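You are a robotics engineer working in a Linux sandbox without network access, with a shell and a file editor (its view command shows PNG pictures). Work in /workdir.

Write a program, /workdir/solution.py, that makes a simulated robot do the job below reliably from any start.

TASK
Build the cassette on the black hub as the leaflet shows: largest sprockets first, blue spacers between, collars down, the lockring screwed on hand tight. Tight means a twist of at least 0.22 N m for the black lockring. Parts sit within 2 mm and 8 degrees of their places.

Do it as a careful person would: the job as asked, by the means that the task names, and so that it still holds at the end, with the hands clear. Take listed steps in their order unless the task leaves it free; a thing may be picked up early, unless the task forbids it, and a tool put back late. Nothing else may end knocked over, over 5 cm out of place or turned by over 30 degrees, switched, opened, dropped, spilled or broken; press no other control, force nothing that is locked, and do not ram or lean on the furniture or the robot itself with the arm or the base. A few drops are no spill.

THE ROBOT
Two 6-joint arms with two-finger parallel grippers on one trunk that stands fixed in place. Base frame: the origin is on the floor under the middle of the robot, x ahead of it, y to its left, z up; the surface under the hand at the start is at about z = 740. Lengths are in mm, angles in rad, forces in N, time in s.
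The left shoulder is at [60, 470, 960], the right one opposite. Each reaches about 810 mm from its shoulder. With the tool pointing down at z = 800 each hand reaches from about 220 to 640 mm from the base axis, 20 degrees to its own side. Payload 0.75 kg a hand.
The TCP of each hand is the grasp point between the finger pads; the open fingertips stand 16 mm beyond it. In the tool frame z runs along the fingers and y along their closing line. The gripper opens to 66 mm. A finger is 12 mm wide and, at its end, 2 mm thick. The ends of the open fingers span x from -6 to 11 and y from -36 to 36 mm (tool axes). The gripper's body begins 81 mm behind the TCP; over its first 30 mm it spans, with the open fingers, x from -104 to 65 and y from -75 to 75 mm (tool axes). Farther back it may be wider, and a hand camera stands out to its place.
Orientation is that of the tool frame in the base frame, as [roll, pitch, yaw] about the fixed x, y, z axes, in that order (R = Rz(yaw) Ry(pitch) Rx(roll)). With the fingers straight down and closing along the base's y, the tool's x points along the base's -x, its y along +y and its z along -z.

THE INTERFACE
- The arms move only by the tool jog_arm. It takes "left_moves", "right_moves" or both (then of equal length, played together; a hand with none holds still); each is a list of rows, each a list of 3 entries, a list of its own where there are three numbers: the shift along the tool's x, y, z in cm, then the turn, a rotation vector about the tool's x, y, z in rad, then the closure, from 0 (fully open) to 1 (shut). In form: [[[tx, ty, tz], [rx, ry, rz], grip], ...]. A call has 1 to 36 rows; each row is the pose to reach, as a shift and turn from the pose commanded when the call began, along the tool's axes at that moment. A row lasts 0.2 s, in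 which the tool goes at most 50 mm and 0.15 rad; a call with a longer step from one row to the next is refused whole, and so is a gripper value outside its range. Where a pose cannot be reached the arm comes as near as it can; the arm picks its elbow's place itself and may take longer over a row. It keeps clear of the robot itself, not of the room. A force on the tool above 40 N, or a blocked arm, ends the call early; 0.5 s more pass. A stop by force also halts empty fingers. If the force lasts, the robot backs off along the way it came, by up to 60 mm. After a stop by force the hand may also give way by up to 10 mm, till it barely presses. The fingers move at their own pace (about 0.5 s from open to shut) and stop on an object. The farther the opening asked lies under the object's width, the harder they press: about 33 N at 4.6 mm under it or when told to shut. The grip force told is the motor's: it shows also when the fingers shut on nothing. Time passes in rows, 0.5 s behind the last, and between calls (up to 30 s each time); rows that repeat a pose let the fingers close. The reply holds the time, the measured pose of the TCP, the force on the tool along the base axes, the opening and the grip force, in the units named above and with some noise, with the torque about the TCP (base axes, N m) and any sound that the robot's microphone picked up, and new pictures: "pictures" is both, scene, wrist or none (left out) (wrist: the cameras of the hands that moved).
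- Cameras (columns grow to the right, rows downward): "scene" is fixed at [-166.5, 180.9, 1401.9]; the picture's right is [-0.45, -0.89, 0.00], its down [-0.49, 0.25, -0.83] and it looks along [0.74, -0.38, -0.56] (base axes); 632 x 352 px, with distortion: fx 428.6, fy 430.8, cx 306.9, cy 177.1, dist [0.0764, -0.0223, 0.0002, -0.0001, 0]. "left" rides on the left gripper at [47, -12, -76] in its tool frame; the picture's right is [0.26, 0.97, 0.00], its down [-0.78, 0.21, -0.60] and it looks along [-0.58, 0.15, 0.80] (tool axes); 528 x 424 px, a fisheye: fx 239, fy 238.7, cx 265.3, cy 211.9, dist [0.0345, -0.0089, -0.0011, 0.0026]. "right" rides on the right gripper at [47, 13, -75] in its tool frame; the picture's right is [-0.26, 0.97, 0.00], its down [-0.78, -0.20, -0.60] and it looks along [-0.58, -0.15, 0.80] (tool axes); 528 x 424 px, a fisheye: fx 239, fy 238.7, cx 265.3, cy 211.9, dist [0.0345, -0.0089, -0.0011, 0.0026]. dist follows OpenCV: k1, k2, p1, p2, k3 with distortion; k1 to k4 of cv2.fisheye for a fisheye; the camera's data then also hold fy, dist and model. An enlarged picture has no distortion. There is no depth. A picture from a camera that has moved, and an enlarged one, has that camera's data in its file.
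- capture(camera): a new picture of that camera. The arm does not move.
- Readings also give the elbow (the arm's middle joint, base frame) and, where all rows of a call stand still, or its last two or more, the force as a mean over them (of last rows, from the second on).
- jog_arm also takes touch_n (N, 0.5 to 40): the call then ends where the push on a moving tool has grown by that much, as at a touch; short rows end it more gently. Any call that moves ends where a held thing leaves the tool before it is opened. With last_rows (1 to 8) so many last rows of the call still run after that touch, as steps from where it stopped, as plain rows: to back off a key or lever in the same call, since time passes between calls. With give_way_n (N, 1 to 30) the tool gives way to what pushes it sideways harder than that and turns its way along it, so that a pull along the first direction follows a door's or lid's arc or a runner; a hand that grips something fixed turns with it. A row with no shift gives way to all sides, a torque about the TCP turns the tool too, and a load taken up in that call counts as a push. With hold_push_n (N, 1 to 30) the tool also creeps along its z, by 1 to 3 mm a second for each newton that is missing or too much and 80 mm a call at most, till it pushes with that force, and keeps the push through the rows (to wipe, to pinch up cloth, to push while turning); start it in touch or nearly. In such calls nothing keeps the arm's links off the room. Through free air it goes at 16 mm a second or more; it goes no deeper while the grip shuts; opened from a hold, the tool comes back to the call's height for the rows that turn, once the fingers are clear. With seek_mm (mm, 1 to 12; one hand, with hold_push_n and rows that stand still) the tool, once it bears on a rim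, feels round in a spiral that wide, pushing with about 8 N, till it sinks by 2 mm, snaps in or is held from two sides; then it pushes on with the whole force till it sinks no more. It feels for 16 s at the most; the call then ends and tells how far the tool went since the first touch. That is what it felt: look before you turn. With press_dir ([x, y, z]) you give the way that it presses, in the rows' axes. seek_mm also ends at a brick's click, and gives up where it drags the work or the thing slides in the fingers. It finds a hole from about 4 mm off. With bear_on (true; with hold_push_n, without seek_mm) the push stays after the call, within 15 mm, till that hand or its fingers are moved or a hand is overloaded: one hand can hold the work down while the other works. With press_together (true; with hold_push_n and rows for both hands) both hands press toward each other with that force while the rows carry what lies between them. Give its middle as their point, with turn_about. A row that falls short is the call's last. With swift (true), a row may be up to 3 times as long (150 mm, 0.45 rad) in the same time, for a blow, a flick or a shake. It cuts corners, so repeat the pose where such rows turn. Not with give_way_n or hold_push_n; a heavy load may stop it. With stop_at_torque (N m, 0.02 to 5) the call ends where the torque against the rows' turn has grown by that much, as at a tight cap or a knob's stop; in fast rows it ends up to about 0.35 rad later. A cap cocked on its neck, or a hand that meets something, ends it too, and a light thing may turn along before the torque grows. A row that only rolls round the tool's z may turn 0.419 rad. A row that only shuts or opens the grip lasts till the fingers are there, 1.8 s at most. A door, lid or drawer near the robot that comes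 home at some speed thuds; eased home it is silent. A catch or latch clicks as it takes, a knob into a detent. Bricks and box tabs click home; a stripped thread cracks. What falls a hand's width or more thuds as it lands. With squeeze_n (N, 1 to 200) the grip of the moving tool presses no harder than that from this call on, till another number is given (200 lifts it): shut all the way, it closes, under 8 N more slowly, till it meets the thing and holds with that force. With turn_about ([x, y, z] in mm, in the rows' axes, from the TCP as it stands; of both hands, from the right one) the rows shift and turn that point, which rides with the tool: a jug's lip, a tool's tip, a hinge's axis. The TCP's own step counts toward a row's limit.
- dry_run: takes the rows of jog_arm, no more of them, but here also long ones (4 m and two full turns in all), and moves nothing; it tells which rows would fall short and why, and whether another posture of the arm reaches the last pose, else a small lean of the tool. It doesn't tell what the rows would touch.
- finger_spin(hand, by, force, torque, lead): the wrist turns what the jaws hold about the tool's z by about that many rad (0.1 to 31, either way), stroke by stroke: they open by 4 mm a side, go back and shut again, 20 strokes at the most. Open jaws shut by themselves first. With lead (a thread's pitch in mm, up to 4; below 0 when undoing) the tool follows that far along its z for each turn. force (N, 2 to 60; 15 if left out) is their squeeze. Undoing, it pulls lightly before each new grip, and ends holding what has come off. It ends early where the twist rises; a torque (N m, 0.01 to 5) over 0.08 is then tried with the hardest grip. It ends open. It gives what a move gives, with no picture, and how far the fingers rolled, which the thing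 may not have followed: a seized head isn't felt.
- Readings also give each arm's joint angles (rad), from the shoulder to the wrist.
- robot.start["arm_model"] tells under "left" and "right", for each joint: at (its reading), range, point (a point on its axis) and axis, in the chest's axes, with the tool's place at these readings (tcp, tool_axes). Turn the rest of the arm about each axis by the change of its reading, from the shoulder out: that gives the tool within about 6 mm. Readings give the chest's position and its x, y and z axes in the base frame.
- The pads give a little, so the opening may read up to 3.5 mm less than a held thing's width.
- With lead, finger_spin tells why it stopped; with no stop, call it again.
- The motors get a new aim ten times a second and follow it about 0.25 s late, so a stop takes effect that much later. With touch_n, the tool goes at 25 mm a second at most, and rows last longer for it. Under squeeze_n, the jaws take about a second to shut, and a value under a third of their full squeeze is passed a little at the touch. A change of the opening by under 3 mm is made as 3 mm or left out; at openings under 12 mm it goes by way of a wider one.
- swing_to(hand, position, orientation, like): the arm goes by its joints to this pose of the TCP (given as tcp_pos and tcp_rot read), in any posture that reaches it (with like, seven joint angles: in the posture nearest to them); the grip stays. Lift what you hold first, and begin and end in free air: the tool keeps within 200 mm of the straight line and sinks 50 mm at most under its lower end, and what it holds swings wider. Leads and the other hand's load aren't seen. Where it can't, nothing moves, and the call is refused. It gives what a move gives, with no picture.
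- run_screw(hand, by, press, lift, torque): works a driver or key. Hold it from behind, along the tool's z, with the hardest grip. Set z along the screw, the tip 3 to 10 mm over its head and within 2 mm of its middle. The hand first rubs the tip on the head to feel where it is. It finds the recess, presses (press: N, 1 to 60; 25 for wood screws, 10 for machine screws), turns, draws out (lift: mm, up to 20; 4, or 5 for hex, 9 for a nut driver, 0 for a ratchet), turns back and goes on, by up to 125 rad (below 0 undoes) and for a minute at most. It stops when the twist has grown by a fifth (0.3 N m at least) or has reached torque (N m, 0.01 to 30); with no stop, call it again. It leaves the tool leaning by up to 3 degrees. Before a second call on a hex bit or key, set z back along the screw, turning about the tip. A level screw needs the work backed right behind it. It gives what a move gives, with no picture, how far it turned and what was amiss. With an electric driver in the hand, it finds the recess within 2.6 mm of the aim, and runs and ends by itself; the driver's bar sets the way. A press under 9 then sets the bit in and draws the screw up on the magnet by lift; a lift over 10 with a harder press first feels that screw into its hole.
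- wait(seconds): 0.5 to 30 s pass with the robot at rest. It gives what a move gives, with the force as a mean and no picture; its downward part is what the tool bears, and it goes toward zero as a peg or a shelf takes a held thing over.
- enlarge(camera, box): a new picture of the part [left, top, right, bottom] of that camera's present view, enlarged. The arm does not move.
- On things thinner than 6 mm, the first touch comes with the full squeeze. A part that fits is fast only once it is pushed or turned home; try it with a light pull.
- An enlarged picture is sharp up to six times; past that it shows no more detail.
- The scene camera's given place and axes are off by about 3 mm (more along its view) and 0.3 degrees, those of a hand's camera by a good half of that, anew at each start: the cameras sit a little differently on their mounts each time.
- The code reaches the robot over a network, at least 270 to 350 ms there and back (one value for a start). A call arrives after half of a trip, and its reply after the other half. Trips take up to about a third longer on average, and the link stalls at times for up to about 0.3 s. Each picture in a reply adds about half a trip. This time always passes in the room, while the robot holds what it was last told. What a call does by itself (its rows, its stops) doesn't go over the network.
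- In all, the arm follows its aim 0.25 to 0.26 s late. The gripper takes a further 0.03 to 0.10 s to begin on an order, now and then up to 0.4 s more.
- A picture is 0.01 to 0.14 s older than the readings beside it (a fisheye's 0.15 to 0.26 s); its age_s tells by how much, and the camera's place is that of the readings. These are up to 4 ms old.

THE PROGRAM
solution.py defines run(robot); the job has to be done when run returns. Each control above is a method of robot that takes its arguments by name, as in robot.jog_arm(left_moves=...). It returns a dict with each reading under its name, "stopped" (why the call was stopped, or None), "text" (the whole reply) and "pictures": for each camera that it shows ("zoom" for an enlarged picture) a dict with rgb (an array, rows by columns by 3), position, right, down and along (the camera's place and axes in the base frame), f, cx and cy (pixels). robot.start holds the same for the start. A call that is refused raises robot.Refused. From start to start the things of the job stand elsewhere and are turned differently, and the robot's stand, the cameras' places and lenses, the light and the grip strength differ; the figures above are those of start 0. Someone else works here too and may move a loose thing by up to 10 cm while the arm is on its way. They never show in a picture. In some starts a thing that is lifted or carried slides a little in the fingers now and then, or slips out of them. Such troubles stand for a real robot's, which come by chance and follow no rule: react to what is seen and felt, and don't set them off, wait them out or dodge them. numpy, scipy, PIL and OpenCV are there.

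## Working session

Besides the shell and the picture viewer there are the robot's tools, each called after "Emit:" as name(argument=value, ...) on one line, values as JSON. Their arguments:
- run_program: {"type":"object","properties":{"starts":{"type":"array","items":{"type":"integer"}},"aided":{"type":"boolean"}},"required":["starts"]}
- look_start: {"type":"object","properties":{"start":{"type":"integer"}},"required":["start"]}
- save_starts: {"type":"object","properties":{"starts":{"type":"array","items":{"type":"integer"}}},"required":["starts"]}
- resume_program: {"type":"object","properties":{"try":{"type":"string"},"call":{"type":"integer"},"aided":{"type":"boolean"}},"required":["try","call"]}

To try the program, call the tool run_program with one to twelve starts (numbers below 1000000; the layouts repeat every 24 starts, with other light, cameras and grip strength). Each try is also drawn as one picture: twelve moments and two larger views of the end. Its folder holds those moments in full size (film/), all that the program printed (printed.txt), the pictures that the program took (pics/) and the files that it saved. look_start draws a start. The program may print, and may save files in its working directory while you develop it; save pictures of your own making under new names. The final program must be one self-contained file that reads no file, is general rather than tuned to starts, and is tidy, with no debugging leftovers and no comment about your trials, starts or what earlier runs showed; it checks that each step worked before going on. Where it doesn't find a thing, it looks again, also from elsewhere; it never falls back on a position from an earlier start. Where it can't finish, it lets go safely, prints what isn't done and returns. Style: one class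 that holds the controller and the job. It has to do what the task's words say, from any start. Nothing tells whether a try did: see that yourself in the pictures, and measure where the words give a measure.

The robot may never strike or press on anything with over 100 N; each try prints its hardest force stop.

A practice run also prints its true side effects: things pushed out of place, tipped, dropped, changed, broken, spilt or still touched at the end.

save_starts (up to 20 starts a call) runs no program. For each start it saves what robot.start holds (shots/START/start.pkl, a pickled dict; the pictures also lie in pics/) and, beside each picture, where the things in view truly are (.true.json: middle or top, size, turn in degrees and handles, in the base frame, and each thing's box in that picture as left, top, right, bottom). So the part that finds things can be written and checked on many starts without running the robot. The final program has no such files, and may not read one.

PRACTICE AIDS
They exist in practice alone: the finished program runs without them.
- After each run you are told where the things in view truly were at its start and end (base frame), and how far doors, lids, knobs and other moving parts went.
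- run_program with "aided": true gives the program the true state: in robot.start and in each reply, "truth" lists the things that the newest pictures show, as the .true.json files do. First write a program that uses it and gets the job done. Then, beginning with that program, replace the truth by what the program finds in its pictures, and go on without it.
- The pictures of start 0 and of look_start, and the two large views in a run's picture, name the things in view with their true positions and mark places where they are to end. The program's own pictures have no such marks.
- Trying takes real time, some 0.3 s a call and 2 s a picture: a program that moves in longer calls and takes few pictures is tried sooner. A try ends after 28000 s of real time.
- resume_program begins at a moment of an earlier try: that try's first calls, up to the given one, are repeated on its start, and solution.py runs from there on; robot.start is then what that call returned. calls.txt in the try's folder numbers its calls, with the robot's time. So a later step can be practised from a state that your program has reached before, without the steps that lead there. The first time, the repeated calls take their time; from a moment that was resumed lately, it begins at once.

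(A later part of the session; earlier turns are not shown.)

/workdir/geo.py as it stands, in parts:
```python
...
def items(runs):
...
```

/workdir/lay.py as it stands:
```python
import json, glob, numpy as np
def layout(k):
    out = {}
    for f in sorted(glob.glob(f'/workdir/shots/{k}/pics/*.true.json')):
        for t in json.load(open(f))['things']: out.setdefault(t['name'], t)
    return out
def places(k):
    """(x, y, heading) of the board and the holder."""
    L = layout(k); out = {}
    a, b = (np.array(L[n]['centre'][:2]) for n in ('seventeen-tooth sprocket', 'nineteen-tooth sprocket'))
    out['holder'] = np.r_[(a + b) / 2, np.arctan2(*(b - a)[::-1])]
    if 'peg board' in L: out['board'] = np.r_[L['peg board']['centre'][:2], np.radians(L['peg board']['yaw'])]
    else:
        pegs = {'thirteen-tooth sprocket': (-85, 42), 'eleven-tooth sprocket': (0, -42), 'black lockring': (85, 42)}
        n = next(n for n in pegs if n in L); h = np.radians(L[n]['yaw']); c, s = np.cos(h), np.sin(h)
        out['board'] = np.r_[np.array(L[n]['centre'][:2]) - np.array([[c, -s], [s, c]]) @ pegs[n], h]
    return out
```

```bash
cd /workdir && ls src src_v5 && wc -l src/*.py && cat v/fake_before.txt | cut -c1-170 && python3 - <<'E'
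from lay import layout
import numpy as np
for k in range(24):
    try: L=layout(k)
    except Exception as e: print(k,e); continue
    print(k,[(t['centre'],t.get('yaw')) for n,t in L.items() if 'leaf' in n])
E
```

```text
src:
a_head.py
b_geom.py
c_cam.py
d_bench.py
e_parts.py
e_shape.py
f_fit.py
g_spot.py
m_job.py
n_job.py
z_dev.py
zz_probe.py

src_v5:
a_head.py
b_geom.py
c_cam.py
d_bench.py
e_parts.py
e_shape.py
f_fit.py
g_spot.py
m_job.py
n_job.py
z_dev.py
zz_probe.py
   18 src/a_head.py
  181 src/b_geom.py
   95 src/c_cam.py
  124 src/d_bench.py
  167 src/e_parts.py
  118 src/e_shape.py
  107 src/f_fit.py
   54 src/g_spot.py
  363 src/m_job.py
  344 src/n_job.py
   52 src/z_dev.py
   42 src/zz_probe.py
 1665 total
== layout 0 [416.5   56.    -1.31] [ 457.   -287.     -1.71]
   sprocket cluster   carry 574 grasp [0.49 0.33]|grasp [0.49 0.33]|heading 0.33
   first spacer       carry 399 grasp [0.81 0.77]|grasp [0.81 0.77]|heading 0.77
   21-tooth sprocket  carry 578 grasp [0.8  0.33]|grasp [0.8  0.33]|heading 0.33
   second spacer      carry 386 grasp [0.81 0.77]|grasp [0.81 0.77]|heading 0.77
   19-tooth sprocket  carry 586 grasp [0.23 0.24]|grasp [0.23 0.24]|heading 0.24
   third spacer       carry 431 grasp [0.87 0.77]|grasp [0.87 0.77]|heading 0.77
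   17-tooth sprocket  carry 461 grasp [0.87 0.34]|grasp [0.87 0.34]|heading 0.34
   15-tooth sprocket  carry 417 grasp [0.57 0.34]|grasp [0.57 0.34]|heading 0.34
   13-tooth sprocket  carry 419 grasp [0.74 0.73]|grasp [0.74 0.73]|heading 0.73
   11-tooth sprocket  carry 365 grasp [0.87 0.77]|grasp [0.87 0.77]|heading 0.77
   lockring           carry 399 grasp [0.84 0.77]|grasp [0.84 0.77]|heading 0.77|ring margin 0.44|ring margin 0.55|ring margin 0.44
   rows 2183 cpu 7
== layout 6 [408.5    3.5   -1.91] [ 540.06 -293.28   -1.29]
   sprocket cluster   carry 324 grasp [0.6  0.35]|grasp [0.6  0.35]|heading 0.35
   first spacer       carry 363 grasp [0.69 0.77]|grasp [0.69 0.77]|heading 0.77
   21-tooth sprocket  carry 559 grasp [0.8  0.35]|grasp [0.8  0.35]|heading 0.35
   second spacer      carry 347 grasp [0.53 0.77]|grasp [0.53 0.77]|heading 0.77
   19-tooth sprocket  carry 459 grasp [0.44 0.34]|grasp [0.44 0.34]|heading 0.34
   third spacer       carry 454 grasp [0.8  0.77]|grasp [0.8  0.77]|heading 0.77
   17-tooth sprocket  carry 518 grasp [0.67 0.34]|grasp [0.67 0.34]|heading 0.34
   15-tooth sprocket  carry 338 grasp [0.63 0.34]|grasp [0.63 0.34]|heading 0.34
   13-tooth sprocket  carry 454 grasp [0.48 0.73]|grasp [0.48 0.73]|heading 0.73
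   11-tooth sprocket  carry 383 grasp [0.78 0.77]|grasp [0.78 0.77]|heading 0.77
   lockring           carry 402 grasp [0.62 0.77]|grasp [0.62 0.77]|heading 0.77|ring margin 0.44|ring margin 0.55|ring margin 0.44
   rows 2162 cpu 7
== layout 9 [459.5   86.    -1.21] [ 392.   -188.     -1.33]
   sprocket cluster   carry 393 grasp [0.4  0.35]|grasp [0.4  0.35]|heading 0.35
   first spacer       carry 375 grasp [0.82 0.77]|grasp [0.82 0.77]|heading 0.77
   21-tooth sprocket  carry 446 grasp [0.73 0.35]|grasp [0.73 0.35]|heading 0.35
   second spacer      carry 384 grasp [0.76 0.77]|grasp [0.76 0.77]|heading 0.77
   FAIL InterruptedError('there is no room to grip the 19-tooth sprocket')
   19-tooth sprocket  carry 0 
   third spacer       carry 381 grasp [0.88 0.77]|grasp [0.88 0.77]|heading 0.77
   17-tooth sprocket  carry 477 grasp [0.85 0.34]|grasp [0.85 0.34]|heading 0.34
   15-tooth sprocket  carry 542 grasp [0.58 0.34]|grasp [0.58 0.34]|heading 0.34
   13-tooth sprocket  carry 363 grasp [0.67 0.73]|grasp [0.67 0.73]|heading 0.73
   11-tooth sprocket  carry 346 grasp [0.89 0.77]|grasp [0.89 0.77]|heading 0.77
   lockring           carry 369 grasp [0.83 0.77]|grasp [0.83 0.77]|heading 0.77|ring margin 0.44|ring margin 0.55|ring margin 0.44
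   rows 1948 cpu 6
== layout 17 [450.   83.   -1.8] [ 428.   -237.     -0.94]
   sprocket cluster   carry 442 grasp [0.74 0.34]|grasp [0.74 0.34]|heading 0.34
   first spacer       carry 365 grasp [0.88 0.77]|grasp [0.88 0.77]|heading 0.77
   21-tooth sprocket  carry 567 grasp [0.7  0.33]|grasp [0.7  0.33]|heading 0.33
   second spacer      carry 383 grasp [0.72 0.77]|grasp [0.72 0.77]|heading 0.77
   19-tooth sprocket  carry 295 grasp [0.63 0.35]|grasp [0.63 0.35]|heading 0.35
   third spacer       carry 405 grasp [0.88 0.77]|grasp [0.88 0.77]|heading 0.77
   17-tooth sprocket  carry 452 grasp [0.88 0.33]|grasp [0.88 0.33]|heading 0.33
   15-tooth sprocket  carry 440 grasp [0.74 0.34]|grasp [0.74 0.34]|heading 0.34
   13-tooth sprocket  carry 375 grasp [0.7  0.76]|grasp [0.7  0.76]|heading 0.76
   11-tooth sprocket  carry 409 grasp [0.85 0.77]|grasp [0.85 0.77]|heading 0.77
   lockring           carry 316 grasp [0.78 0.77]|grasp [0.78 0.77]|heading 0.77|ring margin 0.44|ring margin 0.55|ring margin 0.44
   rows 2240 cpu 7
0 []
1 []
2 []
3 []
4 [([750.0, -102.0, 873.0], -82.0)]
5 []
6 []
7 []
8 []
9 []
10 []
11 []
12 []
13 []
14 []
15 []
16 []
17 []
18 []
19 []
20 []
21 []
22 []
23 []
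```

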